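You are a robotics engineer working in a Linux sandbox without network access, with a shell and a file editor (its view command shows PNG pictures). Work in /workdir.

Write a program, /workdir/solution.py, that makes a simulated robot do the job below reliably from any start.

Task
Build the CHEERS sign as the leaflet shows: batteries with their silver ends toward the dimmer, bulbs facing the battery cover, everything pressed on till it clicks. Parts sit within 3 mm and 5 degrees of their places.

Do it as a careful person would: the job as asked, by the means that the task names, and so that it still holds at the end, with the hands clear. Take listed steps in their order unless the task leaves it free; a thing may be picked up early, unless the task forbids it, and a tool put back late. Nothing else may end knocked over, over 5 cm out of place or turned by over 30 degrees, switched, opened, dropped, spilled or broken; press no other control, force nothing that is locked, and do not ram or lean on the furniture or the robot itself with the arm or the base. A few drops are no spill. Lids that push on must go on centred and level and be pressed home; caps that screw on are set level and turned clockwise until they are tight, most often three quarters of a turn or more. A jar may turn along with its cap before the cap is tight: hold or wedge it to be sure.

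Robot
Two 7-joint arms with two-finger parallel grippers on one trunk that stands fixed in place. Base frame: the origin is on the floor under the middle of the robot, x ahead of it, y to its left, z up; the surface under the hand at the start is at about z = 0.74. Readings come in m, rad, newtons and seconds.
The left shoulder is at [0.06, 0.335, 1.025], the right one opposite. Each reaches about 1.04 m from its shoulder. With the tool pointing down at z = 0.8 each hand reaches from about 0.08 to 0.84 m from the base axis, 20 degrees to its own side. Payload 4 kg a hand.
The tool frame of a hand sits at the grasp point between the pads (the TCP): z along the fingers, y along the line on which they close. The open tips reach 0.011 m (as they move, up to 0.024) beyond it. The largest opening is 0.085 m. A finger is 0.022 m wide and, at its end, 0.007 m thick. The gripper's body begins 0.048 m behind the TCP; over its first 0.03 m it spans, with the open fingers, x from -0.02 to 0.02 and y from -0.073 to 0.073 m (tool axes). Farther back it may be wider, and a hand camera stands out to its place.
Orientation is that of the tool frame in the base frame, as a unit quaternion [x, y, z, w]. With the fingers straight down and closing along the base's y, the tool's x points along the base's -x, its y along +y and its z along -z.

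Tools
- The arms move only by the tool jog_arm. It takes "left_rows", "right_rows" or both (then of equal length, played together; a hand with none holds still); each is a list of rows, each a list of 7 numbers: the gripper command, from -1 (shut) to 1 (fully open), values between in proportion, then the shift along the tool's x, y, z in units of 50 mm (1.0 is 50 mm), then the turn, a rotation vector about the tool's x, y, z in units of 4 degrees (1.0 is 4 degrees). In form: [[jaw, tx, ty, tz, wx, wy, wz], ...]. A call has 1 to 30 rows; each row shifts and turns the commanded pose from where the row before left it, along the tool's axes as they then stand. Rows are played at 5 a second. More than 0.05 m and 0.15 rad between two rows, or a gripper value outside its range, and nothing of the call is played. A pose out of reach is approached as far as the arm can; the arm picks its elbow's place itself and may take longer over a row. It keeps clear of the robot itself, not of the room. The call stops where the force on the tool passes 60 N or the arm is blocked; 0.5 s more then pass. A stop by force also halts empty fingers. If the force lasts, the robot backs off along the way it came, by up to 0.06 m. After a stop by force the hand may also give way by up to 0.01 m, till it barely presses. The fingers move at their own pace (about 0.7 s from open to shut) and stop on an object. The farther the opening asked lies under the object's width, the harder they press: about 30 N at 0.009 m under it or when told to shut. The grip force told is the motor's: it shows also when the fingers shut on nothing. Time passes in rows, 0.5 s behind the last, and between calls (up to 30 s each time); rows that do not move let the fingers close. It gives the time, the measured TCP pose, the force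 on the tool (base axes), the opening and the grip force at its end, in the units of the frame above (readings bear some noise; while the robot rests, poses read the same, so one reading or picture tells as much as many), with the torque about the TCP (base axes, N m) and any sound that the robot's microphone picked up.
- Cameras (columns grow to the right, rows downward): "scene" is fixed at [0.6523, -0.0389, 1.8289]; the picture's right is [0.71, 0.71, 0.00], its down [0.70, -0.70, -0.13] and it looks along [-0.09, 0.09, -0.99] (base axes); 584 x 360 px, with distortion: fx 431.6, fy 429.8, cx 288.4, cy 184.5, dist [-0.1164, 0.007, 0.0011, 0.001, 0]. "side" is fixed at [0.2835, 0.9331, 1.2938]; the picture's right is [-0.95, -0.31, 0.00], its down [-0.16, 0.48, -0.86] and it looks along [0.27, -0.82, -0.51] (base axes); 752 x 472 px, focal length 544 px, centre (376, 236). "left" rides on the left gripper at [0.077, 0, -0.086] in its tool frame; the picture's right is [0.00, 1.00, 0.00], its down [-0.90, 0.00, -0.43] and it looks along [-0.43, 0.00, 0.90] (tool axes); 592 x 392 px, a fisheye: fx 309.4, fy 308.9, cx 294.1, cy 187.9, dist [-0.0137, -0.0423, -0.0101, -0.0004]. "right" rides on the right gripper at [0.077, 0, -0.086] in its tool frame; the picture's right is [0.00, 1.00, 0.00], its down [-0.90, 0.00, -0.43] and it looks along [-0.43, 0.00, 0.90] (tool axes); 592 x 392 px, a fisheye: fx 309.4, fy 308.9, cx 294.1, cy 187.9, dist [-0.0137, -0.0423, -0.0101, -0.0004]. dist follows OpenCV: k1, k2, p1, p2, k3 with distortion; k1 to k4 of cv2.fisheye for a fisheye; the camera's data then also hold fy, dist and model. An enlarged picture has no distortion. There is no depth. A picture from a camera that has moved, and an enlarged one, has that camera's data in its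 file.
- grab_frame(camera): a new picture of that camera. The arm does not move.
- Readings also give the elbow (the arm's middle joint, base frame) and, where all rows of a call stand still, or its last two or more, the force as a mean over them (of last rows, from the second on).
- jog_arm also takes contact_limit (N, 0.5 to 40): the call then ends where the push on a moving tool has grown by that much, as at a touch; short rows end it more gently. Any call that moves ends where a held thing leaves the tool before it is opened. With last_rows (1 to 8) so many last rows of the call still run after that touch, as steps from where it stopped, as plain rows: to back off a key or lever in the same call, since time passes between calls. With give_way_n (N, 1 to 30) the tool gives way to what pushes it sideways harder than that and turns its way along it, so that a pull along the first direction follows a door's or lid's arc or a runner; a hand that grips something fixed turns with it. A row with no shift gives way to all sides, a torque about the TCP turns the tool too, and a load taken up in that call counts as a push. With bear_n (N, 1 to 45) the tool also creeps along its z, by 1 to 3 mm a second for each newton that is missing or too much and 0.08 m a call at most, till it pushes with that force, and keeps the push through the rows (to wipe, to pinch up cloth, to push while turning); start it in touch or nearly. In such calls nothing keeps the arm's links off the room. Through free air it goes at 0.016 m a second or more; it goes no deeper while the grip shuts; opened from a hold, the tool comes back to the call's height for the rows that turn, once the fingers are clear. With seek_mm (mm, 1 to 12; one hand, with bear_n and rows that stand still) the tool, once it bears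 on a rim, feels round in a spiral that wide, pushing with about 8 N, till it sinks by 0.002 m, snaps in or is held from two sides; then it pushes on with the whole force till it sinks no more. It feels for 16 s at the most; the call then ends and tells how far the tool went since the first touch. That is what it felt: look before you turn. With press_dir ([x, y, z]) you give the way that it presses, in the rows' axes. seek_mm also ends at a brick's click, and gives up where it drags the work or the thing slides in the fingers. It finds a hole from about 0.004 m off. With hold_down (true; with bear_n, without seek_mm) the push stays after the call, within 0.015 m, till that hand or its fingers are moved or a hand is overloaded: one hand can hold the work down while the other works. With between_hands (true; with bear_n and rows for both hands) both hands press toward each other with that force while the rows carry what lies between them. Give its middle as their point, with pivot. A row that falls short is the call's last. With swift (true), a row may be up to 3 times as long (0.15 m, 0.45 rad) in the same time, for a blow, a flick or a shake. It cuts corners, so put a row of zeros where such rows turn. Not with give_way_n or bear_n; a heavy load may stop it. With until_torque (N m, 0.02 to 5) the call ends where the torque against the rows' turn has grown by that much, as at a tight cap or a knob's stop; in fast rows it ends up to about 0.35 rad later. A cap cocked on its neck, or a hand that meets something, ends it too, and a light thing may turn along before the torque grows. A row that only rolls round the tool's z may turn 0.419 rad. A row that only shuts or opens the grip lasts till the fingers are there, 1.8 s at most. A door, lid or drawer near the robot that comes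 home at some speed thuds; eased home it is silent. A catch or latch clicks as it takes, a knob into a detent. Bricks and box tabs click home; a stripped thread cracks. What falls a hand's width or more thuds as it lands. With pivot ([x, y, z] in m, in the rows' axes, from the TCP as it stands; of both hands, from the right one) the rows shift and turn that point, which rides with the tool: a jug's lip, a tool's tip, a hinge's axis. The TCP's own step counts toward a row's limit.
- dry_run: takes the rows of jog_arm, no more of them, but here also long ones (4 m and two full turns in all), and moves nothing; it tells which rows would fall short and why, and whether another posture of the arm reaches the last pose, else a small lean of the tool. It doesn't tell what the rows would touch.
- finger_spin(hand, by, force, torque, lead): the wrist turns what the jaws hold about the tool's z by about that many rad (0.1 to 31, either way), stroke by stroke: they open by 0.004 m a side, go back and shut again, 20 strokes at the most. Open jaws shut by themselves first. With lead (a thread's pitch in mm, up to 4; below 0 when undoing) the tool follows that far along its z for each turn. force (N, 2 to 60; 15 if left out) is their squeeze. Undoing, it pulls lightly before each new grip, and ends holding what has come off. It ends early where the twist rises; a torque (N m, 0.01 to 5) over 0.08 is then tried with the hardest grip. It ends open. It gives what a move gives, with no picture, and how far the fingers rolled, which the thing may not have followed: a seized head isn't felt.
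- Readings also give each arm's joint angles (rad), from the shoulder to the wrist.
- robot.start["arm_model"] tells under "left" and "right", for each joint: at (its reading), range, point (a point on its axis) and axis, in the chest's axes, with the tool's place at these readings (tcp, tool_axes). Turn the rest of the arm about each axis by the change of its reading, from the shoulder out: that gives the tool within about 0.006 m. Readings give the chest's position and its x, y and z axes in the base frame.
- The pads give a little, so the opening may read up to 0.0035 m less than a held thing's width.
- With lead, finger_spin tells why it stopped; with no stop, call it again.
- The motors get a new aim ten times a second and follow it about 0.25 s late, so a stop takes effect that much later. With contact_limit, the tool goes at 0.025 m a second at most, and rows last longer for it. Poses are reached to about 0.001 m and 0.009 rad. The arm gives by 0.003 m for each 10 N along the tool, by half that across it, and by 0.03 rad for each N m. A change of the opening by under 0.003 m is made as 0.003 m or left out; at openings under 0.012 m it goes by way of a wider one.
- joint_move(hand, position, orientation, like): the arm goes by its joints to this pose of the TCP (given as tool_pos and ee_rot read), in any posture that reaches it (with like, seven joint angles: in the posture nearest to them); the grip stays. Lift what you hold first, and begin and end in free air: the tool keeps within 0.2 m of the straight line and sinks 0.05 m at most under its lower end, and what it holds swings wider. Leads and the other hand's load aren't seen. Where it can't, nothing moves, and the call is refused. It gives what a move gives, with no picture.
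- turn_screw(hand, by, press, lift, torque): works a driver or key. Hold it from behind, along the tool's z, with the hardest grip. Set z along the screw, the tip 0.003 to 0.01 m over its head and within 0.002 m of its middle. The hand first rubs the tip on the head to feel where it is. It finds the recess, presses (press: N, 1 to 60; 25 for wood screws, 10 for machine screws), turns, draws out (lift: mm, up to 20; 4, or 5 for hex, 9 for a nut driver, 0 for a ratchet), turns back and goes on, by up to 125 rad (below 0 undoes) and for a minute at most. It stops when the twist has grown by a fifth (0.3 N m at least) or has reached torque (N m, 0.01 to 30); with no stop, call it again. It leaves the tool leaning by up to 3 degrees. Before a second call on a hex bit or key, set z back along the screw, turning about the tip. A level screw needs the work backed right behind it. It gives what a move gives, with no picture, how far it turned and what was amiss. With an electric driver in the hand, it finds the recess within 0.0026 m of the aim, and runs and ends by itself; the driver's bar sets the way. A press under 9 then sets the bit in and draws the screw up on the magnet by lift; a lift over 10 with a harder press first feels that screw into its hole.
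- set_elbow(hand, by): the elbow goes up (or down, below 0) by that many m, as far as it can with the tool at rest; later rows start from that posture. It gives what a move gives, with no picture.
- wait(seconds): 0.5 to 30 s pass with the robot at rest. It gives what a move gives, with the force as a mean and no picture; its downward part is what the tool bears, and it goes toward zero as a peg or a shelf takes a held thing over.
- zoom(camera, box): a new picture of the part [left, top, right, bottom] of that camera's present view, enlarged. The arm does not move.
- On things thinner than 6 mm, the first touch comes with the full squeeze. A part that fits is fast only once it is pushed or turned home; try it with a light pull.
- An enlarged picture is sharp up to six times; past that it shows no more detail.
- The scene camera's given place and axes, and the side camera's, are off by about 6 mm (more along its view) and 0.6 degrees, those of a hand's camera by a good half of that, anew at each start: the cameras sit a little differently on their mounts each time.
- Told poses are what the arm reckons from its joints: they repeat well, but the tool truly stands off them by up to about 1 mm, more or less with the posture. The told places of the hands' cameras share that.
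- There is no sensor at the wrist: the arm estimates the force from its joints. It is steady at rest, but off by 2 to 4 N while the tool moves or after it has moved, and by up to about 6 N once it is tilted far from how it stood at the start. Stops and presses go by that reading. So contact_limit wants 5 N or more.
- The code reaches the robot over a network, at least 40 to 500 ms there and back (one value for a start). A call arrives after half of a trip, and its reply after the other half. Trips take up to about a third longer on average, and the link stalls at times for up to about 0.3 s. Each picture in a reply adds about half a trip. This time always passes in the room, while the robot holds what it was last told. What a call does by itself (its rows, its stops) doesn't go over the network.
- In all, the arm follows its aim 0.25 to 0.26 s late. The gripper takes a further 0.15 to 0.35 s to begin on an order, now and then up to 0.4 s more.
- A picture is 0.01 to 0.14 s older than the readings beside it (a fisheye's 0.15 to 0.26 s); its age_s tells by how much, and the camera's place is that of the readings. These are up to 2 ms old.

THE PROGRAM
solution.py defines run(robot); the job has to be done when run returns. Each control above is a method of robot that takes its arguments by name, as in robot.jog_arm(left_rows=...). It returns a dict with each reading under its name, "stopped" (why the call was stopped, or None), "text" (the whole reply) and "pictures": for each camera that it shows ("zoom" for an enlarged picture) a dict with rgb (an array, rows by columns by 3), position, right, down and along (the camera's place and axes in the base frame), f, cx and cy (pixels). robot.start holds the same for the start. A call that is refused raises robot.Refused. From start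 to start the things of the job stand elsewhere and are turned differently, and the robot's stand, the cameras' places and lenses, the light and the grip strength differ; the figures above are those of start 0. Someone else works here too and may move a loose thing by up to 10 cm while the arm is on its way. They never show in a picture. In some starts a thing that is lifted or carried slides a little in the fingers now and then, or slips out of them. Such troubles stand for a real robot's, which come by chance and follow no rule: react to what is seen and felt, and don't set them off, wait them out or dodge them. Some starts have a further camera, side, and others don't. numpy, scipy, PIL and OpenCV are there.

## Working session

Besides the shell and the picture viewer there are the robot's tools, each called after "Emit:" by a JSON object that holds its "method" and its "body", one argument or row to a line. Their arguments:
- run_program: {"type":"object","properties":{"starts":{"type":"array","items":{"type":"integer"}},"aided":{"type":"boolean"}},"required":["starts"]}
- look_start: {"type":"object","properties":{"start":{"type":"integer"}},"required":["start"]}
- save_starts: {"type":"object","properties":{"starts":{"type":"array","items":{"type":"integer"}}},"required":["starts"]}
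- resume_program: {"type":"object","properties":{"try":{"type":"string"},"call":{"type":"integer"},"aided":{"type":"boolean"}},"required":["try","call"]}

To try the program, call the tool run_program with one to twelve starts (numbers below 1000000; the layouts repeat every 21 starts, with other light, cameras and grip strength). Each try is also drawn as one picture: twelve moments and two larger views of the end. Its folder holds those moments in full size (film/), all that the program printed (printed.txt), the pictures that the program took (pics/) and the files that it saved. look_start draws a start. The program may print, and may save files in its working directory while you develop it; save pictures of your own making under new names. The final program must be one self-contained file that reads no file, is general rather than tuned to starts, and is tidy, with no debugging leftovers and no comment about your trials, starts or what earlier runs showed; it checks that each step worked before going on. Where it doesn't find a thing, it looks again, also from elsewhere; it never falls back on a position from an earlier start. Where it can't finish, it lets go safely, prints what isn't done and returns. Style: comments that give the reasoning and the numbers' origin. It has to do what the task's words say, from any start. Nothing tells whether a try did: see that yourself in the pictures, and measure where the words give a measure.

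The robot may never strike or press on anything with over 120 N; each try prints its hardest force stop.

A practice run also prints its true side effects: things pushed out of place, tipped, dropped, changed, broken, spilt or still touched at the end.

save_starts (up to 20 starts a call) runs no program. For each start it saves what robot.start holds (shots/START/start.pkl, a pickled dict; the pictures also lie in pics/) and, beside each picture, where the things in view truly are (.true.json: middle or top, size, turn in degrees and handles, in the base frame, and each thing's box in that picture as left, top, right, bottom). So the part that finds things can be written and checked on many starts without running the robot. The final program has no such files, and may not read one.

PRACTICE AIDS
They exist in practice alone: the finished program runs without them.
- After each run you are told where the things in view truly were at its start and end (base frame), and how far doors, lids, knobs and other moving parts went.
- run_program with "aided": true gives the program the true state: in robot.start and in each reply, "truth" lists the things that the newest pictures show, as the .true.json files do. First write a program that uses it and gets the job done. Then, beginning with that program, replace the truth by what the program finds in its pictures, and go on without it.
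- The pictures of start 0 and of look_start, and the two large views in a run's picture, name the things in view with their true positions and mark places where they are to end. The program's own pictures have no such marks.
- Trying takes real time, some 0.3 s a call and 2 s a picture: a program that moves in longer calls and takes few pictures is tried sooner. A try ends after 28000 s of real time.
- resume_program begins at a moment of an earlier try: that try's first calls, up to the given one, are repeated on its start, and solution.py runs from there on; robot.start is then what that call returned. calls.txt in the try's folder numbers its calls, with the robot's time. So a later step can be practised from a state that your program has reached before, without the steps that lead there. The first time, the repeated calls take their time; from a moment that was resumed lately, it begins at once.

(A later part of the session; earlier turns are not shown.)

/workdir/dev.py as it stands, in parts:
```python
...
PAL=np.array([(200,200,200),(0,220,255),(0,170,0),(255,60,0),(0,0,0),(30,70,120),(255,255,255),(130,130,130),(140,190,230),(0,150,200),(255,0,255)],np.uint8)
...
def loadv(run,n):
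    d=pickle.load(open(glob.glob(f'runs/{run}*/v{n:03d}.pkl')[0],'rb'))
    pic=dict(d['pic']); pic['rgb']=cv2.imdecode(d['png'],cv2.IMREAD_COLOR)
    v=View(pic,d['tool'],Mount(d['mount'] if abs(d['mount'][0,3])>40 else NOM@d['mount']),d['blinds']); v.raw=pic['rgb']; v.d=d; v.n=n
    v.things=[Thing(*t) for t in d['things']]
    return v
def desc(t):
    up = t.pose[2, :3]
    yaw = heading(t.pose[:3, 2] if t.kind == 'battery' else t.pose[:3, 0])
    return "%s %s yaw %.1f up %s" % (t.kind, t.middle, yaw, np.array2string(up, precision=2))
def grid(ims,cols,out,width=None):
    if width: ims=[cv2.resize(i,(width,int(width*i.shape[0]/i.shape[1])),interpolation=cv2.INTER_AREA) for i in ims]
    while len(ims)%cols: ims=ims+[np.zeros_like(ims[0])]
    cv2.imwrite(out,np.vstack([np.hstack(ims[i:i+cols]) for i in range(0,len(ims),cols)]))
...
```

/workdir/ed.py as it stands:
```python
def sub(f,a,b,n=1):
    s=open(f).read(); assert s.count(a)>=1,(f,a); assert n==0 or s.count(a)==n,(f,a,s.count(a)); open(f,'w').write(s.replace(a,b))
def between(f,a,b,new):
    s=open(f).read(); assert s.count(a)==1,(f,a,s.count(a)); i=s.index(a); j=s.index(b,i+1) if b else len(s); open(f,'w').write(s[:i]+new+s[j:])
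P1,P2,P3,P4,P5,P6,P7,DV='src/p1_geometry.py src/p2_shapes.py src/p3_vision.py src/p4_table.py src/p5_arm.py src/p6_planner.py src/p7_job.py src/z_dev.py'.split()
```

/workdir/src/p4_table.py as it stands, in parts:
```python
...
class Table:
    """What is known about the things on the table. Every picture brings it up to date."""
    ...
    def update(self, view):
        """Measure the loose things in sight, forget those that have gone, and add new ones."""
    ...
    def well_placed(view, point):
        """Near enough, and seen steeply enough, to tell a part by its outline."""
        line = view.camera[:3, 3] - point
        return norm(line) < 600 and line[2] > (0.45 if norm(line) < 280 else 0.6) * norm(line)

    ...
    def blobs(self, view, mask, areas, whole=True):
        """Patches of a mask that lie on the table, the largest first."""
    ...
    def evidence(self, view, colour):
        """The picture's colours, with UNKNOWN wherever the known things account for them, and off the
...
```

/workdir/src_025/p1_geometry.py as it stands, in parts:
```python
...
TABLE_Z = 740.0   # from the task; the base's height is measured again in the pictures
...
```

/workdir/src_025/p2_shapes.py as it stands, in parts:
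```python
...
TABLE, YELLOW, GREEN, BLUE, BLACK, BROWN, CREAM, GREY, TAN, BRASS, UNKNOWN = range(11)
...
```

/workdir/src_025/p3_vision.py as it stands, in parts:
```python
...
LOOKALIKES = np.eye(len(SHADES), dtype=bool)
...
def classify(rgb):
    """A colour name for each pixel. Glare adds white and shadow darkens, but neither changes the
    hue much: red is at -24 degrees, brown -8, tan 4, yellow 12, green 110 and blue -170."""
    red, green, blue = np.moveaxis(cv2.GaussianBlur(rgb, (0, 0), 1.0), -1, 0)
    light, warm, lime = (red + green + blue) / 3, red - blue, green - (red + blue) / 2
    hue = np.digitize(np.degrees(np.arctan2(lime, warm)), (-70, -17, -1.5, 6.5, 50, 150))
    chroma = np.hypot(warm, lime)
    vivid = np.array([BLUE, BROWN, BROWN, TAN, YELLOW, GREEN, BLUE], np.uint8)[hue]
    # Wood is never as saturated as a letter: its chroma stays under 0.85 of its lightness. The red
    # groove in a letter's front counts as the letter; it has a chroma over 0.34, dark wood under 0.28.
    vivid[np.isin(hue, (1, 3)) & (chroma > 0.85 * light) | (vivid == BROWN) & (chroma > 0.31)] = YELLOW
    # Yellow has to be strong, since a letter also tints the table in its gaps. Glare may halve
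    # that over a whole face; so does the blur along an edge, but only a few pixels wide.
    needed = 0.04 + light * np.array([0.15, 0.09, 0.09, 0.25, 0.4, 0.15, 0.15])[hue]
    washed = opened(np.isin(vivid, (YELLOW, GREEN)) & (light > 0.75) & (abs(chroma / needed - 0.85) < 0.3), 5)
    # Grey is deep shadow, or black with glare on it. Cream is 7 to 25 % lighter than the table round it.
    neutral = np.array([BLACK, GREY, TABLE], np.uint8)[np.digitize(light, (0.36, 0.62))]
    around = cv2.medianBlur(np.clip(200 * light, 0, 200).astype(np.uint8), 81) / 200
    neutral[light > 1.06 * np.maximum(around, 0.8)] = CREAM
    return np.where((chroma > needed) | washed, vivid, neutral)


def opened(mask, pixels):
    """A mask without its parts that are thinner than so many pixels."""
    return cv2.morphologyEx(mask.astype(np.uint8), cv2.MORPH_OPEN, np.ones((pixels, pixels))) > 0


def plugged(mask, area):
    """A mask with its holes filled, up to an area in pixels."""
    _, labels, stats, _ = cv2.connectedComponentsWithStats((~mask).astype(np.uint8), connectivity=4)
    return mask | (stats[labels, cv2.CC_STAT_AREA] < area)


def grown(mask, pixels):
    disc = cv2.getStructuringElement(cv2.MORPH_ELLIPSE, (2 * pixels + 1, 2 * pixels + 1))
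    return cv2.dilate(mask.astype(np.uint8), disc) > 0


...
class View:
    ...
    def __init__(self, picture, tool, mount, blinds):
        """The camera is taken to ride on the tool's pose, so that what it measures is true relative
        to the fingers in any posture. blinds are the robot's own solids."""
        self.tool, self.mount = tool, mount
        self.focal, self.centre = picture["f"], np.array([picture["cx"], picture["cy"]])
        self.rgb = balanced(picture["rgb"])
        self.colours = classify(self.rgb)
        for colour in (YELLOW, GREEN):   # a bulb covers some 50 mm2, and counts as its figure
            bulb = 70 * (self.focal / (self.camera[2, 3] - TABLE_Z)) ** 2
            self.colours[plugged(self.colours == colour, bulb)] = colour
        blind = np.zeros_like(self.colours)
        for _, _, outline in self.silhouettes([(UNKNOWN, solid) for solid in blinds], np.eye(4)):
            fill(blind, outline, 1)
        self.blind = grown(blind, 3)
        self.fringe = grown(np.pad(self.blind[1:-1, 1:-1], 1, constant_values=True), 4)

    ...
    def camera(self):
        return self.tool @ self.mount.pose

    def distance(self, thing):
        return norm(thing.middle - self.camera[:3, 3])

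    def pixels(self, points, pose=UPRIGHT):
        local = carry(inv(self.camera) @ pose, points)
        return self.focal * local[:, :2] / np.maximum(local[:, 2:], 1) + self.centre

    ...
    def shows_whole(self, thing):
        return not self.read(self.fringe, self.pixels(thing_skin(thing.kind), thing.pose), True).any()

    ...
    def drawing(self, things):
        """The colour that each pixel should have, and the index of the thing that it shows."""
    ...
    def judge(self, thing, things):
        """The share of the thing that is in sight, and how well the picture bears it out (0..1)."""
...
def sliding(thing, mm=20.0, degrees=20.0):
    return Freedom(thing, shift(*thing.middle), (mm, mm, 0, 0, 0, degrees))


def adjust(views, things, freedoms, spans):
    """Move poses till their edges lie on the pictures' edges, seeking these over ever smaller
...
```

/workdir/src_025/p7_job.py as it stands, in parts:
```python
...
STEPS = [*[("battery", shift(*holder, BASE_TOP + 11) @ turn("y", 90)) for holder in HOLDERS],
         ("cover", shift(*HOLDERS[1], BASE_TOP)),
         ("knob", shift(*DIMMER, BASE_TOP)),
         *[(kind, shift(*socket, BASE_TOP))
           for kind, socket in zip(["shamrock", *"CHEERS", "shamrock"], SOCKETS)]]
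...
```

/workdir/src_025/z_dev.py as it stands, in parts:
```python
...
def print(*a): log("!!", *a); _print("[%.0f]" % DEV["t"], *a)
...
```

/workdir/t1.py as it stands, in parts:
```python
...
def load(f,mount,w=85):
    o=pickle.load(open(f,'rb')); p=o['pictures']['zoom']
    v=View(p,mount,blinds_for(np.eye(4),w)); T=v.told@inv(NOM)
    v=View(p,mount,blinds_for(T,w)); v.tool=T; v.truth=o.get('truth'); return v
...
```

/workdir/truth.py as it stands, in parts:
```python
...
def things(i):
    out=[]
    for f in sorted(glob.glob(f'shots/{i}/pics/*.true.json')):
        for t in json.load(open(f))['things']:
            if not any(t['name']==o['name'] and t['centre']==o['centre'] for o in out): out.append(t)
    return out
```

```bash
cd /workdir && export OMP_NUM_THREADS=1 && sed -n 200,413p src/p3_vision.py; cat > t33.py <<'E'
from dev import *
for a in sys.argv[1:]:
    run,n=a.split(':'); v=loadv(run,int(n)); tb=Table(k for k,_ in STEPS); tb.things=v.things
    tb.base=next(t for t in tb.things if t.kind=='base')
    for t in tb.things:
        if t.seat is not None: tb.wanted[t.kind]-=1
    tb.wanted['battery']=0; before=list(tb.things)
    tb.update(v); print(a,[desc(t)+' %.2f'%t.match for t in tb.things if t not in before],tb.puzzles)
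    ev=tb.evidence(v,YELLOW); cv2.imwrite('v/e%s.png'%n,PAL[ev])
E
python t33.py 025_start69:51 025_start69:52 025_start69:56
```

```text
    def edges(self, pixels, normals, contrast, span):
        """How far along its normal each edge truly lies, within span pixels; nan if unseen."""
        if not len(pixels):
            return np.zeros(0)
        steps = np.arange(-span - 3, span + 4)
        grid = (pixels[:, None] + steps[:, None] * normals[:, None]).astype(np.float32)
        along = (normals @ [[0, 1], [-1, 0]]).astype(np.float32)[:, None]
        profile = sum(cv2.remap(self.rgb, grid + k * along, None, cv2.INTER_LINEAR,
                                borderMode=cv2.BORDER_REPLICATE) for k in (-1, 0, 1)) / 3
        tone = np.einsum("nsc,nc->ns", tones(profile), contrast) / norm(contrast)[:, None] ** 2
        drop = tone[:, 1:-5] + tone[:, 2:-4] - tone[:, 4:-2] - tone[:, 5:-1]
        best = np.argmax(np.sqrt(np.maximum(drop, 0)) * (1 - 0.3 * (steps[3:-3] / span) ** 2), 1)
        # The fraction of a pixel comes from the plain colours: the logarithm would bias it.
        rows = np.arange(len(pixels))
        window = profile[rows[:, None], best[:, None] + np.arange(7)]
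        slope = np.einsum("nsc,nc->ns", np.diff(window, axis=1), window[:, -1] - window[:, 0])
        slope = np.maximum(slope, 1e-6) ** 2
        offset = best - span + slope @ np.arange(-2.5, 3) / slope.sum(1)
        return np.where(drop[rows, best] > 0.4, offset, np.nan)

    def lengthwise_error(self, base, things, reach):
        """Most of the base's edges fit just as well when it is shifted along its length, so adjust()
        may overlook that. This is the shift, up to reach, that clearly suits the other edges best."""
        points, normals, contrast = self.rim(base, things, self.drawing(things))
        step = self.pixels(points + (1, 0, 0), base.pose) - self.pixels(points, base.pose)
        gain = abs((step * normals).sum(1))   # pixels for each mm
        cross = gain > 0.7 * norm(step)
        if not cross.any():
            return 0
        points, normals, contrast, slack = points[cross], normals[cross], contrast[cross], 1.5 * gain[cross]
        shifts, span = np.arange(-reach, reach + 1, 2), int(np.median(slack)) + 2
        misses = [self.edges(self.pixels(points + (dx, 0, 0), base.pose), normals, contrast, span)
                  for dx in shifts]
        met = (np.abs(misses) < slack).sum(1)
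        return shifts[np.argmax(met)] if met.max() > 1.5 * met[abs(shifts) < 5].max() + 15 else 0

    def judge(self, thing, things):
        """The share of the thing that is in sight, and how well the picture bears it out (0..1)."""
        colours, owners = drawing = self.drawing(things)
        mine = owners == things.index(thing)
        probes = self.pixels(skin(*BOUNDS[thing.kind], 12), thing.pose)
        in_sight = np.isin(self.read(owners, probes, 254), (255, things.index(thing))).mean()
        points, normals, contrast = self.rim(thing, things, drawing)
        if len(points) < 8:
            return 0.0, 0.0
        pixels = self.pixels(points, thing.pose)
        slack = 1 + 0.8 * self.focal / self.distance(thing)
        on_edge = np.mean(abs(self.edges(pixels, normals, contrast, int(slack) + 2)) < slack)
        # Its colours must be where they are drawn, and not in its gaps: a C also fits on an E.
        box = np.zeros_like(colours)
        for _, _, outline in self.silhouettes([(UNKNOWN, block(*BOUNDS[thing.kind]))], thing.pose):
            fill(box, outline, 1)
        telling = mine & ~np.isin(colours, (GREY, UNKNOWN, BRASS))
        spilt = (box > 0) & (owners == 255) & (self.colours == YELLOW)
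        coloured = (telling & LOOKALIKES[colours, self.colours]).sum() / max((telling | spilt).sum(), 1)
        if thing.kind == "knob":   # less than half of it may be lit, so its outline has to tell
            return in_sight, min(2.5 * coloured, on_edge)
        return in_sight, min(coloured, on_edge + 0.15)

    def presence(self, thing, things):
        """The share of a thing's main colour that is there, whatever its outline."""
        colours, owners = self.drawing(things)
        mine = (owners == things.index(thing)) & (colours == COLOURS[thing.kind])
        return LOOKALIKES[colours, self.colours][mine].sum() / max(mine.sum(), 1)

    def silver_ridge(self, pose):
        """How much lighter than both its flanks a battery's silver end is: 0.1 to 1 if it is
        there, and about 0 for the bare table, even in a shadow."""
        across = np.cross(pose[:3, 2], pose[:3, 3] - self.camera[:3, 3])
        offsets = np.arange(-9, 9.1, 0.5)[:, None] * across / norm(across)
        grid = np.array([self.pixels(pose[:3, 3] + z * pose[:3, 2] + offsets) for z in range(14, 23)])
        if self.read(self.blind, grid[:, 10:-10].reshape(-1, 2), True).any():
            return np.nan
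        light = np.log(np.median(cv2.remap(self.rgb.mean(2), grid.astype(np.float32), None, cv2.INTER_LINEAR,
                                           borderMode=cv2.BORDER_REPLICATE), 0) + 0.03)
        flanks = np.maximum(np.minimum.accumulate(light), np.minimum.accumulate(light[::-1])[::-1])
        return (light - flanks)[7:-7].max()

    def whiteness(self, points, pose):
        image = np.where(self.blind, np.nan, cv2.GaussianBlur(self.rgb.min(2), (0, 0), 1) + 0.01)
        return self.read(image, self.pixels(points, pose), np.nan)

    def right_way_round(self, thing):
        """1 if the thing is the way round that its pose has it, -1 if its marking is on the other
        side, 0 if this view doesn't tell."""
        if thing.kind == "battery":
            lead = self.silver_ridge(thing.pose) - self.silver_ridge(thing.pose @ REVERSALS["battery"])
            return int(lead > 0.06) - int(lead < -0.06)
        if thing.kind not in (*FIGURES, "knob"):
            return 1
        eye = (self.camera[:3, 3] - thing.middle) @ thing.pose[:3, :3] / self.distance(thing)
        if thing.kind == "knob":
            # Its top is plain, while the shaft's hole makes the middle of its underside dark.
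            end = [BOUNDS["knob"][2, int(eye[2] > 0)]]
            middle, ring = (self.whiteness(rod(2, (0, 0), radius, end), thing.pose) for radius in (1.5, 7.5))
            shade = np.percentile(middle, 25) / np.median(ring)
            return int(np.sign(eye[2])) * (abs(eye[2]) > 0.45) * (int(shade > 0.9) - int(shade < 0.75))
        # A bulb is three times as white as the face round it. Glare on a plain back is smooth.
        face = np.array([(x, BODY[int(eye[1] > 0)], z) for x, z in BULB_LINES[thing.kind]])
        around = [self.whiteness(face + offset, thing.pose) for offset in block((-4, 4), [0], (-4, 4))]
        peaks = self.whiteness(face, thing.pose) / np.max(around, 0)
        if abs(eye[1]) < 0.65 or np.isnan(peaks).mean() > 0.3:   # over 50 degrees aside, or hidden
            return 0
        dotted = np.nanpercentile(peaks, 90)
        return -int(np.sign(eye[1])) * (int(dotted > 1.6) - int(dotted < 1.15))


@dataclass
class Freedom:
    """Lets adjust() move an item's pose; spread is the expected error along and about the
    axes of frame, in mm and degrees."""
    item: object
    frame: np.ndarray
    spread: tuple


def sliding(thing, mm=20.0, degrees=20.0):
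    return Freedom(thing, shift(*thing.middle), (mm, mm, 0, 0, 0, degrees))


def adjust(views, things, freedoms, spans):
    """Move poses till their edges lie on the pictures' edges, seeking these over ever smaller
    spans (in mm). Returns the mean miss in pixels, with misses capped at 2."""
    starts = [freedom.item.pose for freedom in freedoms]
    spread = np.concatenate([freedom.spread for freedom in freedoms]).astype(float)
    free = np.flatnonzero(spread)
    movers = [freedom.item for freedom in freedoms if freedom.item in things]
    riders = [(thing, base) for base in movers if base.kind == "base"
              for thing in things if thing.seat is not None]
    movers += [thing for thing, _ in riders]

    def apply(values):
        steps = np.zeros(len(spread))
        steps[free] = values * spread[free]
        for freedom, start, step in zip(freedoms, starts, steps.reshape(-1, 6)):
            freedom.item.pose = freedom.frame @ twist(step) @ inv(freedom.frame) @ start
        for thing, base in riders:
            thing.pose = base.pose @ thing.seat

    def misses(values):
        apply(values)
        return np.concatenate([(view.pixels(points, thing.pose) * normals).sum(1) - found
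                               for view, thing, points, normals, found, _ in matches])

    values = np.zeros(len(free))
    for span in spans:
        matches = []
        for view in views:
            drawing = view.drawing(things)
            for thing in movers:
                points, normals, contrast = view.rim(thing, things, drawing)
                pixels = view.pixels(points, thing.pose)
                reach = int(np.clip(span * view.focal / view.distance(thing), 2, 60))
                found = (pixels * normals).sum(1) + view.edges(pixels, normals, contrast, reach)
                matches.append((view, thing, points, normals, found, np.full(len(found), reach)))
        scale = np.maximum(0.7, np.concatenate([match[-1] for match in matches]) / 4)
        miss = misses(values)
        seen = np.isfinite(miss)
        slopes = np.array([misses(values + 1e-4 * step) - miss for step in np.eye(len(free))]).T[seen] * 1e4
        change = np.zeros(len(free))
        for _ in range(6):
            # Neighbouring points err alike, so each counts as if it were three times as noisy.
            weight = 1 / (scale[seen] ** 2 + (miss[seen] + slopes @ change) ** 2) / 9
            change = -np.linalg.solve(slopes.T * weight @ slopes + np.eye(len(free)),
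                                      slopes.T * weight @ miss[seen] + values)
        values = values + change
        miss = misses(values)
    return np.fmin(abs(miss), 2).mean() if len(miss) else 2.0


def best_matches(view, evidence, blob, rests, count=7):
    """Things that cover a blob of pixels, each with its score relative to the first and best.
    evidence names each pixel's colour, or UNKNOWN; rests gives the kinds and poses to be tried."""
    rows, columns = np.nonzero(blob)
    centre, first = np.array([columns.mean(), rows.mean()]), next(iter(rests))
    spot = view.ground(centre, TABLE_Z + min(Thing(first, rest).middle[2] for rest in rests[first]))
    size = view.focal * LENGTHS[first] / norm(spot - view.camera[:3, 3])
    zoom = 40 / size   # the thing is drawn some 40 pixels long, on a square of 80
    margin = int(np.clip(zoom * max(np.ptp(rows), np.ptp(columns)) / 2 - 10, 8, 40))
    side = 80 + 2 * margin
    patch = cv2.warpAffine(evidence, np.c_[zoom * np.eye(2), side / 2 - zoom * centre], (side, side),
                           flags=cv2.INTER_NEAREST, borderValue=UNKNOWN)
    names = sorted({colour for colour, _ in SHAPES[first]} - {GREY, UNKNOWN})
    votes = np.dstack([np.select([patch == name, (patch == GREY) & (name == BLACK), patch == UNKNOWN],
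                                 [1, 0.2, -0.1], -1) for name in names]).astype(np.float32)

    def trial(kind, rest, yaw, at):
        pose = shift(at[0], at[1], TABLE_Z) @ turn("z", yaw) @ rest
        middle = Thing(kind, pose).middle
        origin = view.pixels(middle)[0]
        sketch = np.zeros((80, 80), np.uint8)
        for colour, _, outline in view.silhouettes(SHAPES[kind], pose):
            fill(sketch, zoom * (outline - origin) + 40, colour)
        template = np.dstack([sketch == name for name in names]).astype(np.float32)
        _, score, _, where = cv2.minMaxLoc(cv2.matchTemplate(votes, template, cv2.TM_CCORR))
        return score, kind, rest, yaw, view.ground(centre + (np.array(where) - margin) / zoom, middle[2])

    def score(result):
        return result[0]

    coarse = []
    for kind, poses in rests.items():
        for rest in poses:
            at = view.ground(centre, TABLE_Z + Thing(kind, rest).middle[2])
            period = SYMMETRY.get(kind, 360) if abs(rest[2, 2]) > 0.99 else 180 if kind == "knob" else 360
            for yaws in np.array_split(np.arange(0, period, 12), 2):
                coarse.append(max((trial(kind, rest, yaw, at) for yaw in yaws), key=score))
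    fine = sorted((max((trial(kind, rest, yaw + more, at) for more in range(-9, 10, 3)), key=score)
                   for _, kind, rest, yaw, at in sorted(coarse, key=score)[-count:]), key=score, reverse=True)
    return [(points / max(fine[0][0], 1), Thing(kind, shift(at[0], at[1], TABLE_Z) @ turn("z", yaw) @ rest))
            for points, kind, rest, yaw, at in fine]


025_start69:51 [] []
025_start69:52 [] []
025_start69:56 [] []
```

```bash
cd /workdir && export OMP_NUM_THREADS=1 && python - <<'E'
from dev import *
ims=[]
for n in (51,52,104):
    v=loadv('025_start69',n); tb=Table(k for k,_ in STEPS); tb.things=v.things; tb.base=next(t for t in tb.things if t.kind=='base')
    c=np.round(v.pixels(np.array([243.7,294,750]))[0]).astype(int); r=int(60*v.focal/330)
    ev=tb.evidence(v,YELLOW)
    cut=lambda im: cv2.resize(np.pad(im,((r,r),(r,r),(0,0)))[c[1]:c[1]+2*r,c[0]:c[0]+2*r],(400,400),interpolation=cv2.INTER_NEAREST)
    ims+=[cut(v.raw[:,:,::-1]),cut(PAL[ev])]
    m=(v.colours==BROWN)[c[1]-r//2:c[1]+r//2,c[0]-r//2:c[0]+r//2]; px=v.rgb[c[1]-r//2:c[1]+r//2,c[0]-r//2:c[0]+r//2][m]
    R,G,B=px.T; ch=np.hypot(R-B,G-(R+B)/2); print(n,v.focal,np.percentile(ch,(10,50,90)),np.percentile(px.mean(1),(10,50,90)),np.percentile(ch/px.mean(1),(10,50,90)),np.percentile(np.degrees(np.arctan2(G-(R+B)/2,R-B)),(10,50,90)))
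grid(ims,6,'v/a.png',300)
E
```

```text
51 433.2 [0.11 0.23 0.3 ] [0.31 0.43 0.68] [0.23 0.53 0.84] [-25.13 -14.07  -3.77]
52 433.2 [0.13 0.25 0.3 ] [0.33 0.43 0.67] [0.24 0.51 0.83] [-23.2  -15.04  -3.54]
104 433.2 [0.14 0.24 0.3 ] [0.31 0.39 0.81] [0.19 0.61 0.89] [-22.49 -12.14  -2.02]
```

View /workdir/v/a.png

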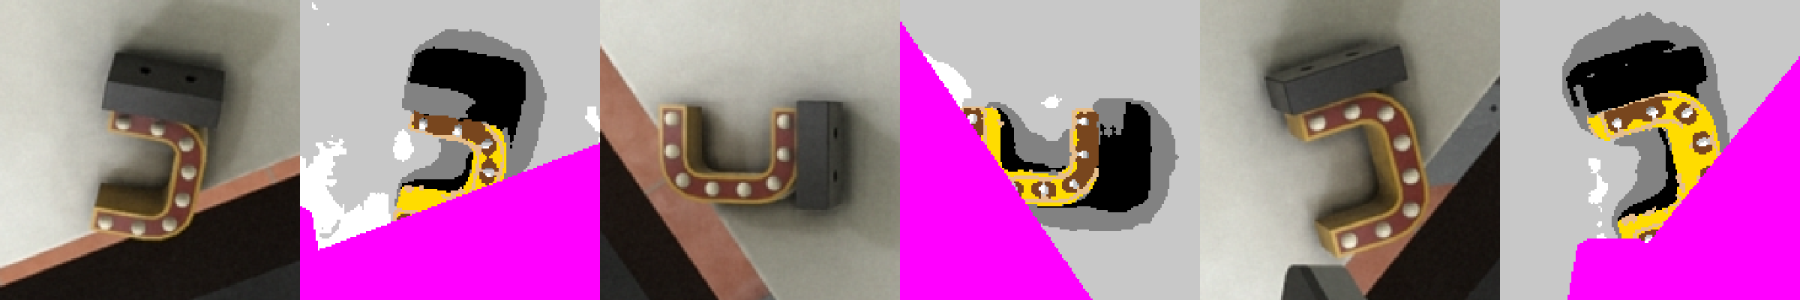

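```bash
cd /workdir && export OMP_NUM_THREADS=1 && cat > t34.py <<'E'
from dev import *
# face-up letters in logged views: share of their face that is classed yellow / brown / tan, and match
import collections
rows=[]
for d in sorted(glob.glob('runs/019_*')+glob.glob('runs/02[0125]_*')):
    run=d[5:]; k=0
    for f in sorted(glob.glob(d+'/v*.pkl')):
        D=pickle.load(open(f,'rb'))
        up=[i for i,t in enumerate(D['things']) if t[0] in 'CHERS' and t[2] is None and t[1][2,1]<-.9 and not (D['held'] and D['held'][0]==i)]
        if not up: continue
        n=int(f[-7:-4]); v=loadv(run,n)
        for i in up:
            t=v.things[i]
            if v.shows_whole(t) and Table.well_placed(v,t.middle):
                adjust([v],v.things,[sliding(t)],(6,3,1.5,1))
                c,o=v.drawing(v.things); m=(o==i)&(c==YELLOW)
                if m.sum()<100: continue
                sh=[(v.colours[m]==x).mean() for x in (YELLOW,BROWN,TAN)]
                rows.append((run,n,i,t.kind,v.distance(t),*sh,v.judge(t,v.things)[1])); k+=1
        if k>=5: break
pickle.dump(rows,open('faceup.pkl','wb'))
for r in sorted(rows,key=lambda r:-r[6])[:25]: print(r[0],r[1],r[3],'%.0f Y %.2f B %.2f T %.2f m %.2f'%r[4:])
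print(len(rows),len({r[0] for r in rows}),np.percentile([r[-1] for r in rows],(5,25,50,75)))
E
timeout 560 python t34.py
```

```text
025_start50 101 R 155 Y 0.40 B 0.35 T 0.09 m 0.56
025_start70 104 S 145 Y 0.49 B 0.23 T 0.09 m 0.62
025_start69 105 C 193 Y 0.63 B 0.14 T 0.10 m 0.88
020_start23 97 E 173 Y 0.69 B 0.14 T 0.01 m 0.75
025_start50 83 E 154 Y 0.72 B 0.13 T 0.08 m 0.80
020_start38 86 H 491 Y 0.72 B 0.09 T 0.12 m 0.86
025_start70 107 S 227 Y 0.81 B 0.07 T 0.02 m 0.85
025_start70 105 S 227 Y 0.83 B 0.06 T 0.01 m 0.87
020_start38 85 H 510 Y 0.80 B 0.06 T 0.07 m 0.85
020_start38 97 H 436 Y 0.78 B 0.06 T 0.06 m 0.84
025_start50 81 E 181 Y 0.83 B 0.04 T 0.08 m 0.89
025_start70 106 S 227 Y 0.83 B 0.04 T 0.04 m 0.89
025_start50 103 R 238 Y 0.82 B 0.01 T 0.06 m 0.83
020_start38 106 H 468 Y 0.96 B 0.01 T 0.01 m 0.92
020_start38 96 H 361 Y 0.95 B 0.01 T 0.01 m 0.92
020_start23 84 E 230 Y 0.94 B 0.00 T 0.00 m 0.64
020_start23 83 E 174 Y 0.87 B 0.00 T 0.00 m 0.51
020_start23 85 E 230 Y 0.81 B 0.00 T 0.00 m 0.44
020_start23 86 E 230 Y 0.97 B 0.00 T 0.00 m 0.63
020_start44 45 S 241 Y 0.81 B 0.00 T 0.00 m 0.70
020_start46 74 E 146 Y 0.97 B 0.00 T 0.00 m 0.96
021_start56 59 C 146 Y 0.95 B 0.00 T 0.00 m 0.93
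021_start56 61 C 146 Y 0.96 B 0.00 T 0.00 m 0.94
021_start56 98 R 143 Y 0.91 B 0.00 T 0.02 m 0.91
022_start95 85 S 147 Y 0.91 B 0.00 T 0.06 m 0.95
28 9 [0.53 0.74 0.86 0.92]
```

```bash
cd /workdir && export OMP_NUM_THREADS=1 && cat > t35.py <<'E'
from dev import *
def hue(v):
    R,G,B=np.moveaxis(cv2.GaussianBlur(v.rgb,(0,0),1.0),-1,0); return np.degrees(np.arctan2(G-(R+B)/2,R-B)),np.hypot(R-B,G-(R+B)/2),(R+G+B)/3
print('grooves')
for run,n,i,*r in sorted(pickle.load(open('faceup.pkl','rb')),key=lambda r:-r[6])[:8]:
    v=loadv(run,n); t=v.things[i]; adjust([v],v.things,[sliding(t)],(6,3,1.5,1)); c,o=v.drawing(v.things); m=(o==i)&(c==YELLOW)&(v.colours==BROWN)
    h,ch,l=hue(v); print(run,n,[np.percentile(x[m],(10,50,90)) for x in (h,ch,l)])
print('wood')
for d in sorted(glob.glob('runs/025_*')):
    run=d[5:]; H=[];stray=[]
    for n in range(11,90,5):
        v=loadv(run,n); 
        if v.d['held']: i,g,m=v.d['held']; v.things[i].pose=v.d['tool']@g
        tb=Table([]); tb.things=v.things; tb.base=next(t for t in tb.things if t.kind=='base')
        c,o=v.drawing(v.things); h,ch,l=hue(v); m=(c==BROWN)&(v.colours==BROWN)
        if m.sum()>2000: H.append(((h[m]<-17).mean(),((h[m]<-15)&(ch[m]>.2)).mean()))
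        ev=tb.evidence(v,YELLOW); s=opened((ev==BROWN)&~grown(o!=255,8),3)
        stray.append(s.sum()*((v.camera[2,3]-740)/v.focal)**2)
    print(run,np.max(H,0),np.mean(H,0),np.round(stray).astype(int))
E
timeout 560 python t35.py
```

```text
grooves
025_start50 101 [array([-25.96, -24.4 , -12.78]), array([0.2 , 0.27, 0.3 ]), array([0.41, 0.47, 0.55])]
025_start70 104 [array([-25.03, -23.08, -11.56]), array([0.2 , 0.27, 0.3 ]), array([0.37, 0.41, 0.5 ])]
025_start69 105 [array([-24.07, -17.87,  -4.79]), array([0.16, 0.26, 0.3 ]), array([0.35, 0.4 , 0.57])]
020_start23 97 [array([-22.2 , -14.25,  -5.03]), array([0.16, 0.23, 0.3 ]), array([0.25, 0.35, 0.61])]
025_start50 83 [array([-25.54, -22.19,  -8.96]), array([0.2 , 0.26, 0.3 ]), array([0.38, 0.44, 0.58])]
020_start38 86 [array([-16.5 ,  -9.07,  -2.71]), array([0.15, 0.23, 0.29]), array([0.51, 0.74, 0.95])]
025_start70 107 [array([-23.46, -15.83,  -5.1 ]), array([0.18, 0.26, 0.3 ]), array([0.33, 0.37, 0.62])]
025_start70 105 [array([-23.06, -15.72,  -5.91]), array([0.18, 0.27, 0.3 ]), array([0.32, 0.37, 0.6 ])]
wood
025_start116 [0.19 0.  ] [0.02 0.  ] [4463    0    0    0    0    0    0    0    0    0    0    0    0    0    0    0]
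025_start50 [0.41 0.  ] [0.05 0.  ] [4515    0    0    0    0    0    0    0    0    0    0    0    0    0    0    0]
025_start55 [0.03 0.  ] [0. 0.] [4115    0    0    0    0    0    0    0    0    0    0    0    0    0    0    0]
025_start60 [0.04 0.  ] [0.01 0.  ] [3789    0    0    0    0    0    0    0    0    0    0    0    0    0    0    0]
025_start61 [0.1 0. ] [0.01 0.  ] [3881    0    0    0    0    0    0    0    0    0    0    0    0    0    0    0]
025_start65 [0.03 0.  ] [0. 0.] [3955    0    0    0    0    0    0    0    0    0    0    0    0    0    0    0]
025_start66 [0.07 0.  ] [0.01 0.  ] [3477    0    0    0    0    0    0    0    0    0    0    0    0    0    0    0]
025_start67 [0. 0.] [0. 0.] [4298    0    0    0    0    0    0    0    0    0    0    0    0    0    0    0]
025_start68 [0.05 0.  ] [0. 0.] [4034    0    0    0    0    0    0    0    0    0    0    0    0    0    0    0]
025_start69 [0.01 0.  ] [0. 0.] [3887    0    0    0    0    0    0    0  212  288    0    0    0    0    0  109]
025_start70 [0.2 0. ] [0.02 0.  ] [2988    0    0    0    0    0    0    0    0    0    0    0    0    0    0    0]
025_start71 [0.24 0.  ] [0.04 0.  ] [4106    0    0    0    0    0    0    0    0    0    0    0    0    0    0    0]
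```

```bash
cd /workdir && export OMP_NUM_THREADS=1 && cat > t36.py <<'E'
from dev import *
def hue(v):
    R,G,B=np.moveaxis(cv2.GaussianBlur(v.rgb,(0,0),1.0),-1,0); return np.degrees(np.arctan2(G-(R+B)/2,R-B)),np.hypot(R-B,G-(R+B)/2),(R+G+B)/3
for d in sorted(glob.glob('runs/02[0125]_*')):
    run=d[5:]; H=[]
    for n in range(1,40,3):
        v=loadv(run,n)
        if not any(t.kind=='base' for t in v.things) or n<9 and n not in (4,): continue
        if v.d['held']: i,g,m=v.d['held']; v.things[i].pose=v.d['tool']@g
        c,o=v.drawing(v.things); h,ch,l=hue(v); m=(c==BROWN)&(v.colours==BROWN)
        if m.sum()>2000: H.append([((h[m]<-17)&(ch[m]>x)).mean() for x in (0,.15,.17,.19,.21)])
    print(run,np.array2string(np.max(H,0),precision=3))
E
timeout 560 python t36.py | sort -t'[' -k2 -r | awk '{print}' | sort -k4 -r | head -14
```

```text
025_start66 [0.396 0.001 0.    0.    0.   ]
025_start116 [0.194 0.001 0.    0.    0.   ]
022_start76 [0.042 0.001 0.    0.    0.   ]
021_start54 [0.541 0.007 0.    0.    0.   ]
020_start46 [0.145 0.002 0.    0.    0.   ]
020_start22 [0.011 0.001 0.    0.    0.   ]
025_start60 [0.47 0.   0.   0.   0.  ]
025_start50 [0.41 0.   0.   0.   0.  ]
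025_start71 [0.244 0.    0.    0.    0.   ]
025_start70 [0.203 0.    0.    0.    0.   ]
025_start69 [0.064 0.    0.    0.    0.   ]
025_start68 [0.066 0.    0.    0.    0.   ]
025_start67 [0.008 0.    0.    0.    0.   ]
025_start65 [0.001 0.    0.    0.    0.   ]
```

```bash
cd /workdir && export OMP_NUM_THREADS=1 && python - <<'E'
from ed import *
sub(P3,'''    # groove in a letter's front counts as the letter; it has a chroma over 0.34, dark wood under 0.28.
    vivid[np.isin(hue, (1, 3)) & (chroma > 0.85 * light) | (vivid == BROWN) & (chroma > 0.31)] = YELLOW
''','''    # groove in a letter's front counts as the letter. Its chroma is 0.2 to 0.5; dark wood has less
    # than 0.28, and less than 0.17 where it looks as red.
    vivid[np.isin(hue, (1, 3)) & (chroma > 0.85 * light)
          | (vivid == BROWN) & (chroma > np.where(hue == 1, 0.19, 0.31))] = YELLOW
''')
E
python t33.py 025_start69:51 025_start69:52 025_start69:56; python - <<'E'
from dev import *
for run,n,i,*r in sorted(pickle.load(open('faceup.pkl','rb')),key=lambda r:-r[6])[:13]:
    v=loadv(run,n); t=v.things[i]; adjust([v],v.things,[sliding(t)],(6,3,1.5,1)); c,o=v.drawing(v.things); m=(o==i)&(c==YELLOW)
    print(run,n,'B %.2f -> %.2f  m %.2f -> %.2f'%(r[3],(v.colours[m]==BROWN).mean(),r[-1],v.judge(t,v.things)[1]))
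E
```

```text
025_start69:51 [] []
025_start69:52 [] []
025_start69:56 [] []
025_start50 101 B 0.35 -> 0.01  m 0.56 -> 0.91
025_start70 104 B 0.23 -> 0.02  m 0.62 -> 0.83
025_start69 105 B 0.14 -> 0.07  m 0.88 -> 0.90
020_start23 97 B 0.14 -> 0.09  m 0.75 -> 0.78
025_start50 83 B 0.13 -> 0.02  m 0.80 -> 0.92
020_start38 86 B 0.09 -> 0.08  m 0.86 -> 0.86
025_start70 107 B 0.07 -> 0.04  m 0.85 -> 0.87
025_start70 105 B 0.06 -> 0.03  m 0.87 -> 0.89
020_start38 85 B 0.06 -> 0.05  m 0.85 -> 0.86
020_start38 97 B 0.06 -> 0.05  m 0.84 -> 0.85
025_start50 81 B 0.04 -> 0.03  m 0.89 -> 0.90
025_start70 106 B 0.04 -> 0.04  m 0.89 -> 0.89
025_start50 103 B 0.01 -> 0.01  m 0.83 -> 0.83
```

```bash
cd /workdir && export OMP_NUM_THREADS=1 && python - <<'E'
from dev import *
ims=[]
for n in (51,52,104):
    v=loadv('025_start69',n); tb=Table(k for k,_ in STEPS); tb.things=v.things; tb.base=next(t for t in tb.things if t.kind=='base')
    c=np.round(v.pixels(np.array([243.7,294,750]))[0]).astype(int); r=int(60*v.focal/330)
    ev=tb.evidence(v,YELLOW)
    cut=lambda im: cv2.resize(np.pad(im,((r,r),(r,r),(0,0)))[c[1]:c[1]+2*r,c[0]:c[0]+2*r],(400,400),interpolation=cv2.INTER_NEAREST)
    ims+=[cut(PAL[ev]),cut(PAL[opened(ev==YELLOW,3).astype(int)])]
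    for lo in (400,300,200,100): print(n,lo,len(tb.blobs(v,ev==YELLOW,(lo,15000))),len(tb.blobs(v,ev==YELLOW,(lo,15000),whole=False)))
grid(ims,6,'v/a.png',300)
E
```

```text
51 400 0 0
51 300 0 0
51 200 0 0
51 100 1 1
52 400 0 0
52 300 0 0
52 200 0 0
52 100 1 1
104 400 0 0
104 300 1 1
104 200 1 1
104 100 1 1
```

View /workdir/v/a.png

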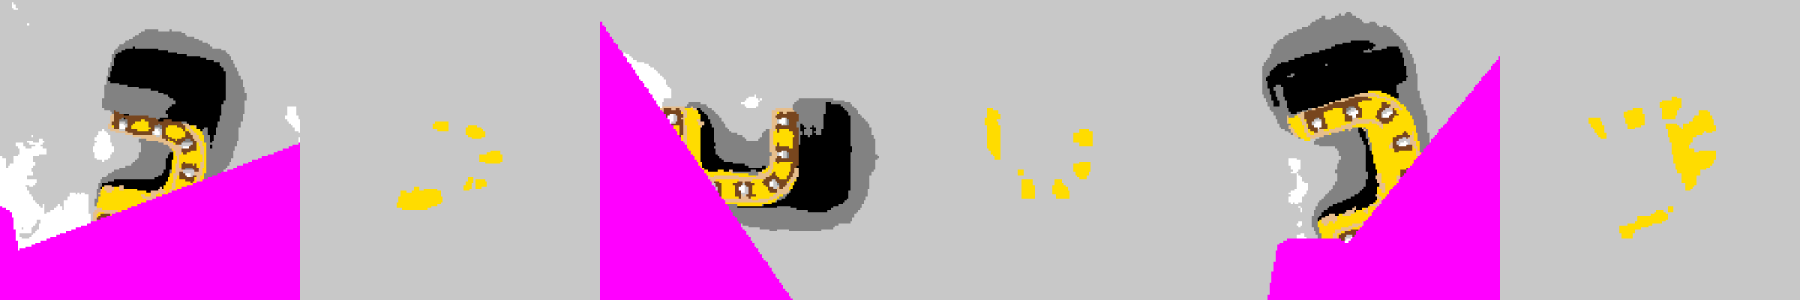

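```bash
cd /workdir && export OMP_NUM_THREADS=1 && python - <<'E'
from ed import *
sub(P3,'''        for colour in (YELLOW, GREEN):   # a bulb covers some 50 mm2, and counts as its figure
            bulb = 70 * (self.focal / (self.camera[2, 3] - TABLE_Z)) ** 2
            self.colours[plugged(self.colours == colour, bulb)] = colour
''','''        # A bulb with its halo covers up to 80 mm2, and counts as its figure: else it would cut a
        # letter's stroke in two, since the narrow rim beside it blurs to tan.
        scale = self.focal / (self.camera[2, 3] - TABLE_Z)
        for colour in (YELLOW, GREEN):
            rim, near = LOOKALIKES[colour, self.colours], grown(self.colours == colour, int(4 * scale))
            self.colours[plugged(rim, 90 * scale ** 2) & ~rim & near] = colour
''')
E
python t33.py 025_start69:51 025_start69:52 025_start69:56; python - <<'E'
from dev import *
for run,n,i,*r in sorted(pickle.load(open('faceup.pkl','rb')),key=lambda r:-r[6])[:13]:
    v=loadv(run,n); t=v.things[i]; adjust([v],v.things,[sliding(t)],(6,3,1.5,1)); c,o=v.drawing(v.things); m=(o==i)&(c==YELLOW)
    print(run,n,'B %.2f -> %.2f  m %.2f -> %.2f'%(r[3],(v.colours[m]==BROWN).mean(),r[-1],v.judge(t,v.things)[1]))
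ims=[]
for n in (51,52,104):
    v=loadv('025_start69',n); tb=Table(k for k,_ in STEPS); tb.things=v.things; tb.base=next(t for t in tb.things if t.kind=='base')
    c=np.round(v.pixels(np.array([243.7,294,750]))[0]).astype(int); r=int(60*v.focal/330)
    ev=tb.evidence(v,YELLOW)
    cut=lambda im: cv2.resize(np.pad(im,((r,r),(r,r),(0,0)))[c[1]:c[1]+2*r,c[0]:c[0]+2*r],(400,400),interpolation=cv2.INTER_NEAREST)
    ims+=[cut(PAL[ev]),cut(PAL[opened(ev==YELLOW,3).astype(int)])]
    print(n,[len(tb.blobs(v,ev==YELLOW,(lo,15000))) for lo in (600,500,400,300,200,100)])
grid(ims,6,'v/a.png',300)
E
```

```text
025_start69:51 [] []
025_start69:52 [] []
025_start69:56 [] []
025_start50 101 B 0.35 -> 0.00  m 0.56 -> 0.94
025_start70 104 B 0.23 -> 0.00  m 0.62 -> 0.85
025_start69 105 B 0.14 -> 0.05  m 0.88 -> 0.93
020_start23 97 B 0.14 -> 0.09  m 0.75 -> 0.78
025_start50 83 B 0.13 -> 0.00  m 0.80 -> 0.95
020_start38 86 B 0.09 -> 0.00  m 0.86 -> 0.95
025_start70 107 B 0.07 -> 0.04  m 0.85 -> 0.87
025_start70 105 B 0.06 -> 0.03  m 0.87 -> 0.89
020_start38 85 B 0.06 -> 0.00  m 0.85 -> 0.94
020_start38 97 B 0.06 -> 0.03  m 0.84 -> 0.88
025_start50 81 B 0.04 -> 0.03  m 0.89 -> 0.91
025_start70 106 B 0.04 -> 0.04  m 0.89 -> 0.89
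025_start50 103 B 0.01 -> 0.00  m 0.83 -> 0.83
51 [0, 0, 0, 0, 0, 2]
52 [0, 0, 0, 0, 0, 1]
104 [0, 0, 1, 1, 1, 1]
```

View /workdir/v/a.png

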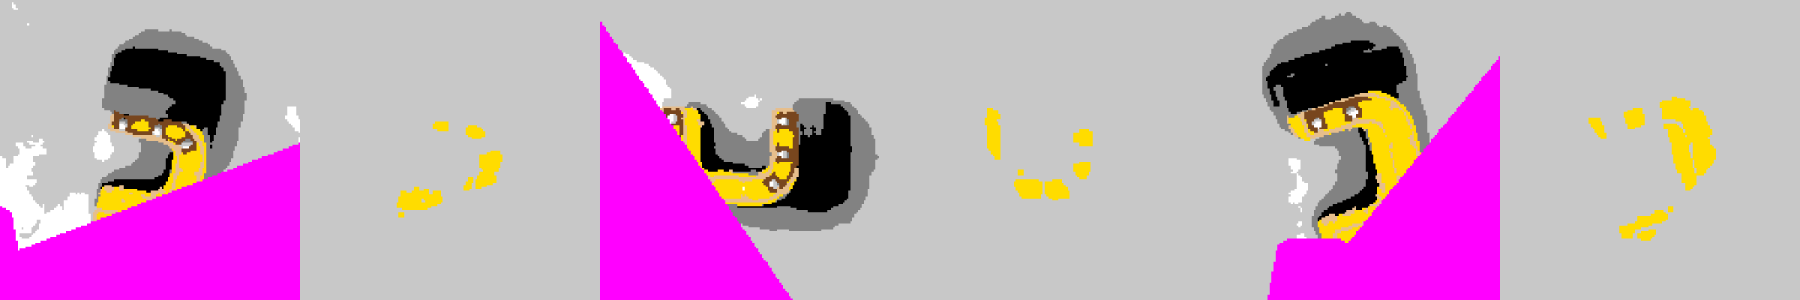

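```bash
cd /workdir && export OMP_NUM_THREADS=1 && python - <<'E'
from ed import *
between(P3,'''        # A bulb with its halo covers''','''        blind = np.zeros_like''','''        # A bulb covers some 50 mm2, and counts as its figure. So does its halo, which can look brown:
        # it lies close to yellow, and is narrower than wood.
        scale, brown = self.focal / (self.camera[2, 3] - TABLE_Z), self.colours == BROWN
        halo = brown & ~opened(brown, int(5 * scale) | 1) & grown(self.colours == YELLOW, int(3 * scale))
        self.colours[halo] = YELLOW
        for colour in (YELLOW, GREEN):
            self.colours[plugged(self.colours == colour, 70 * scale ** 2)] = colour
''')
E
cat > t37.py <<'E'
from dev import *
for run,n,i,*r in sorted(pickle.load(open('faceup.pkl','rb')),key=lambda r:-r[6])[:13]:
    v=loadv(run,n); t=v.things[i]; adjust([v],v.things,[sliding(t)],(6,3,1.5,1)); c,o=v.drawing(v.things); m=(o==i)&(c==YELLOW)
    print(run,n,'B %.2f -> %.2f  m %.2f -> %.2f'%(r[3],(v.colours[m]==BROWN).mean(),r[-1],v.judge(t,v.things)[1]))
ims=[]
for n in (51,52,104):
    v=loadv('025_start69',n); tb=Table(k for k,_ in STEPS); tb.things=v.things; tb.base=next(t for t in tb.things if t.kind=='base')
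    c=np.round(v.pixels(np.array([243.7,294,750]))[0]).astype(int); r=int(60*v.focal/330)
    ev=tb.evidence(v,YELLOW)
    cut=lambda im: cv2.resize(np.pad(im,((r,r),(r,r),(0,0)))[c[1]:c[1]+2*r,c[0]:c[0]+2*r],(400,400),interpolation=cv2.INTER_NEAREST)
    ims+=[cut(PAL[ev]),cut(PAL[opened(ev==YELLOW,3).astype(int)])]
    print(n,[len(tb.blobs(v,ev==YELLOW,(lo,15000))) for lo in (600,500,400,300,200,100)])
grid(ims,6,'v/a.png',300)
E
python t33.py 025_start69:51 025_start69:52 025_start69:104; python t37.py
```

```text
025_start69:51 [] []
025_start69:52 [] []
025_start69:104 ['C [243.73 293.94 750.64] yaw 54.2 up [ 0.   -1.   -0.03] 0.78'] [(1, array([242.97, 283.44, 766.  ]))]
025_start50 101 B 0.35 -> 0.00  m 0.56 -> 0.92
025_start70 104 B 0.23 -> 0.00  m 0.62 -> 0.85
025_start69 105 B 0.14 -> 0.00  m 0.88 -> 0.93
020_start23 97 B 0.14 -> 0.00  m 0.75 -> 0.91
025_start50 83 B 0.13 -> 0.00  m 0.80 -> 0.94
020_start38 86 B 0.09 -> 0.00  m 0.86 -> 0.92
025_start70 107 B 0.07 -> 0.00  m 0.85 -> 0.92
025_start70 105 B 0.06 -> 0.00  m 0.87 -> 0.93
020_start38 85 B 0.06 -> 0.00  m 0.85 -> 0.91
020_start38 97 B 0.06 -> 0.00  m 0.84 -> 0.89
025_start50 81 B 0.04 -> 0.00  m 0.89 -> 0.94
025_start70 106 B 0.04 -> 0.00  m 0.89 -> 0.93
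025_start50 103 B 0.01 -> 0.00  m 0.83 -> 0.83
51 [0, 0, 0, 0, 0, 1]
52 [0, 0, 0, 0, 0, 3]
104 [0, 0, 1, 1, 1, 2]
```

View /workdir/v/a.png

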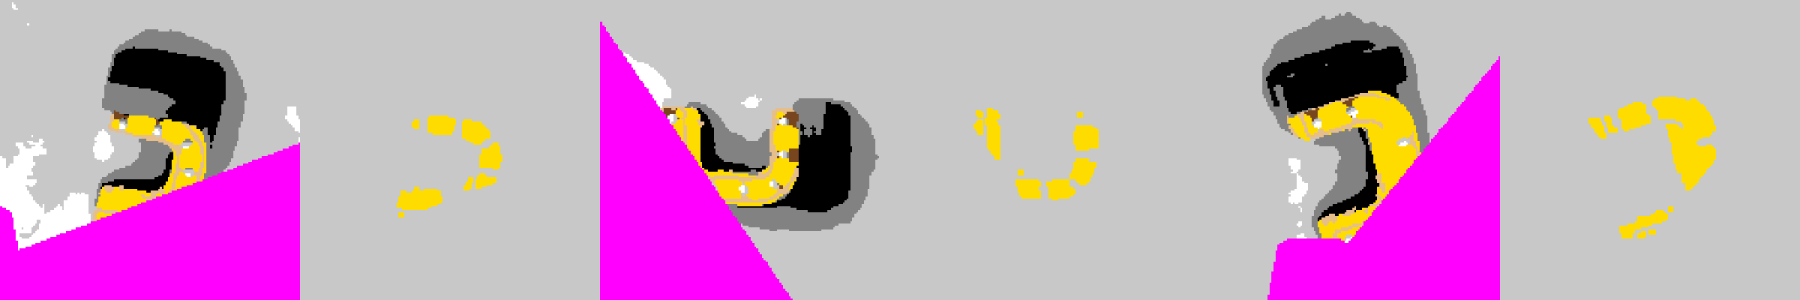

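```bash
cd /workdir && export OMP_NUM_THREADS=1 && python - <<'E'
from ed import *
between(P3,'''        # A bulb covers some 50 mm2''','''        blind = np.zeros_like''','''        self.colours = without_bulbs(classify(self.rgb), self.focal / (self.camera[2, 3] - TABLE_Z))
''')
sub(P3,'''        self.colours = classify(self.rgb)
''','')
sub(P3,'''def opened(mask, pixels):''','''def without_bulbs(colours, scale):
    """Bulbs count as their figure, whose strokes they would else cut in two. One covers some 50 mm2,
    its halo may look brown (but is narrower than wood), and the rim beside it blurs to tan.
    scale is in pixels for each mm."""
    for colour, halo in ((YELLOW, colours == BROWN), (GREEN, np.zeros(colours.shape))):
        pass


def opened(mask, pixels):''')
between(P3,'''    for colour, halo in ((YELLOW''','''def opened(''','''    brown, near = colours == BROWN, grown(colours == YELLOW, int(3 * scale))
    colours[brown & near & ~opened(brown, int(5 * scale) | 1)] = YELLOW
    for colour in (YELLOW, GREEN):
        rim = LOOKALIKES[colour, colours]
        colours[plugged(rim, 70 * scale ** 2) & ~rim & grown(colours == colour, int(4 * scale))] = colour
    return colours


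''')
E
python t33.py 025_start69:51 025_start69:52 025_start69:104; python t37.py | tail -3
```

```text
025_start69:51 [] []
025_start69:52 [] []
025_start69:104 ['C [243.77 293.98 750.64] yaw 54.1 up [ 0.   -1.   -0.03] 0.78'] [(1, array([247.41, 285.03, 766.  ]))]
51 [0, 0, 0, 0, 1, 2]
52 [0, 0, 0, 1, 1, 3]
104 [0, 1, 1, 1, 1, 1]
```

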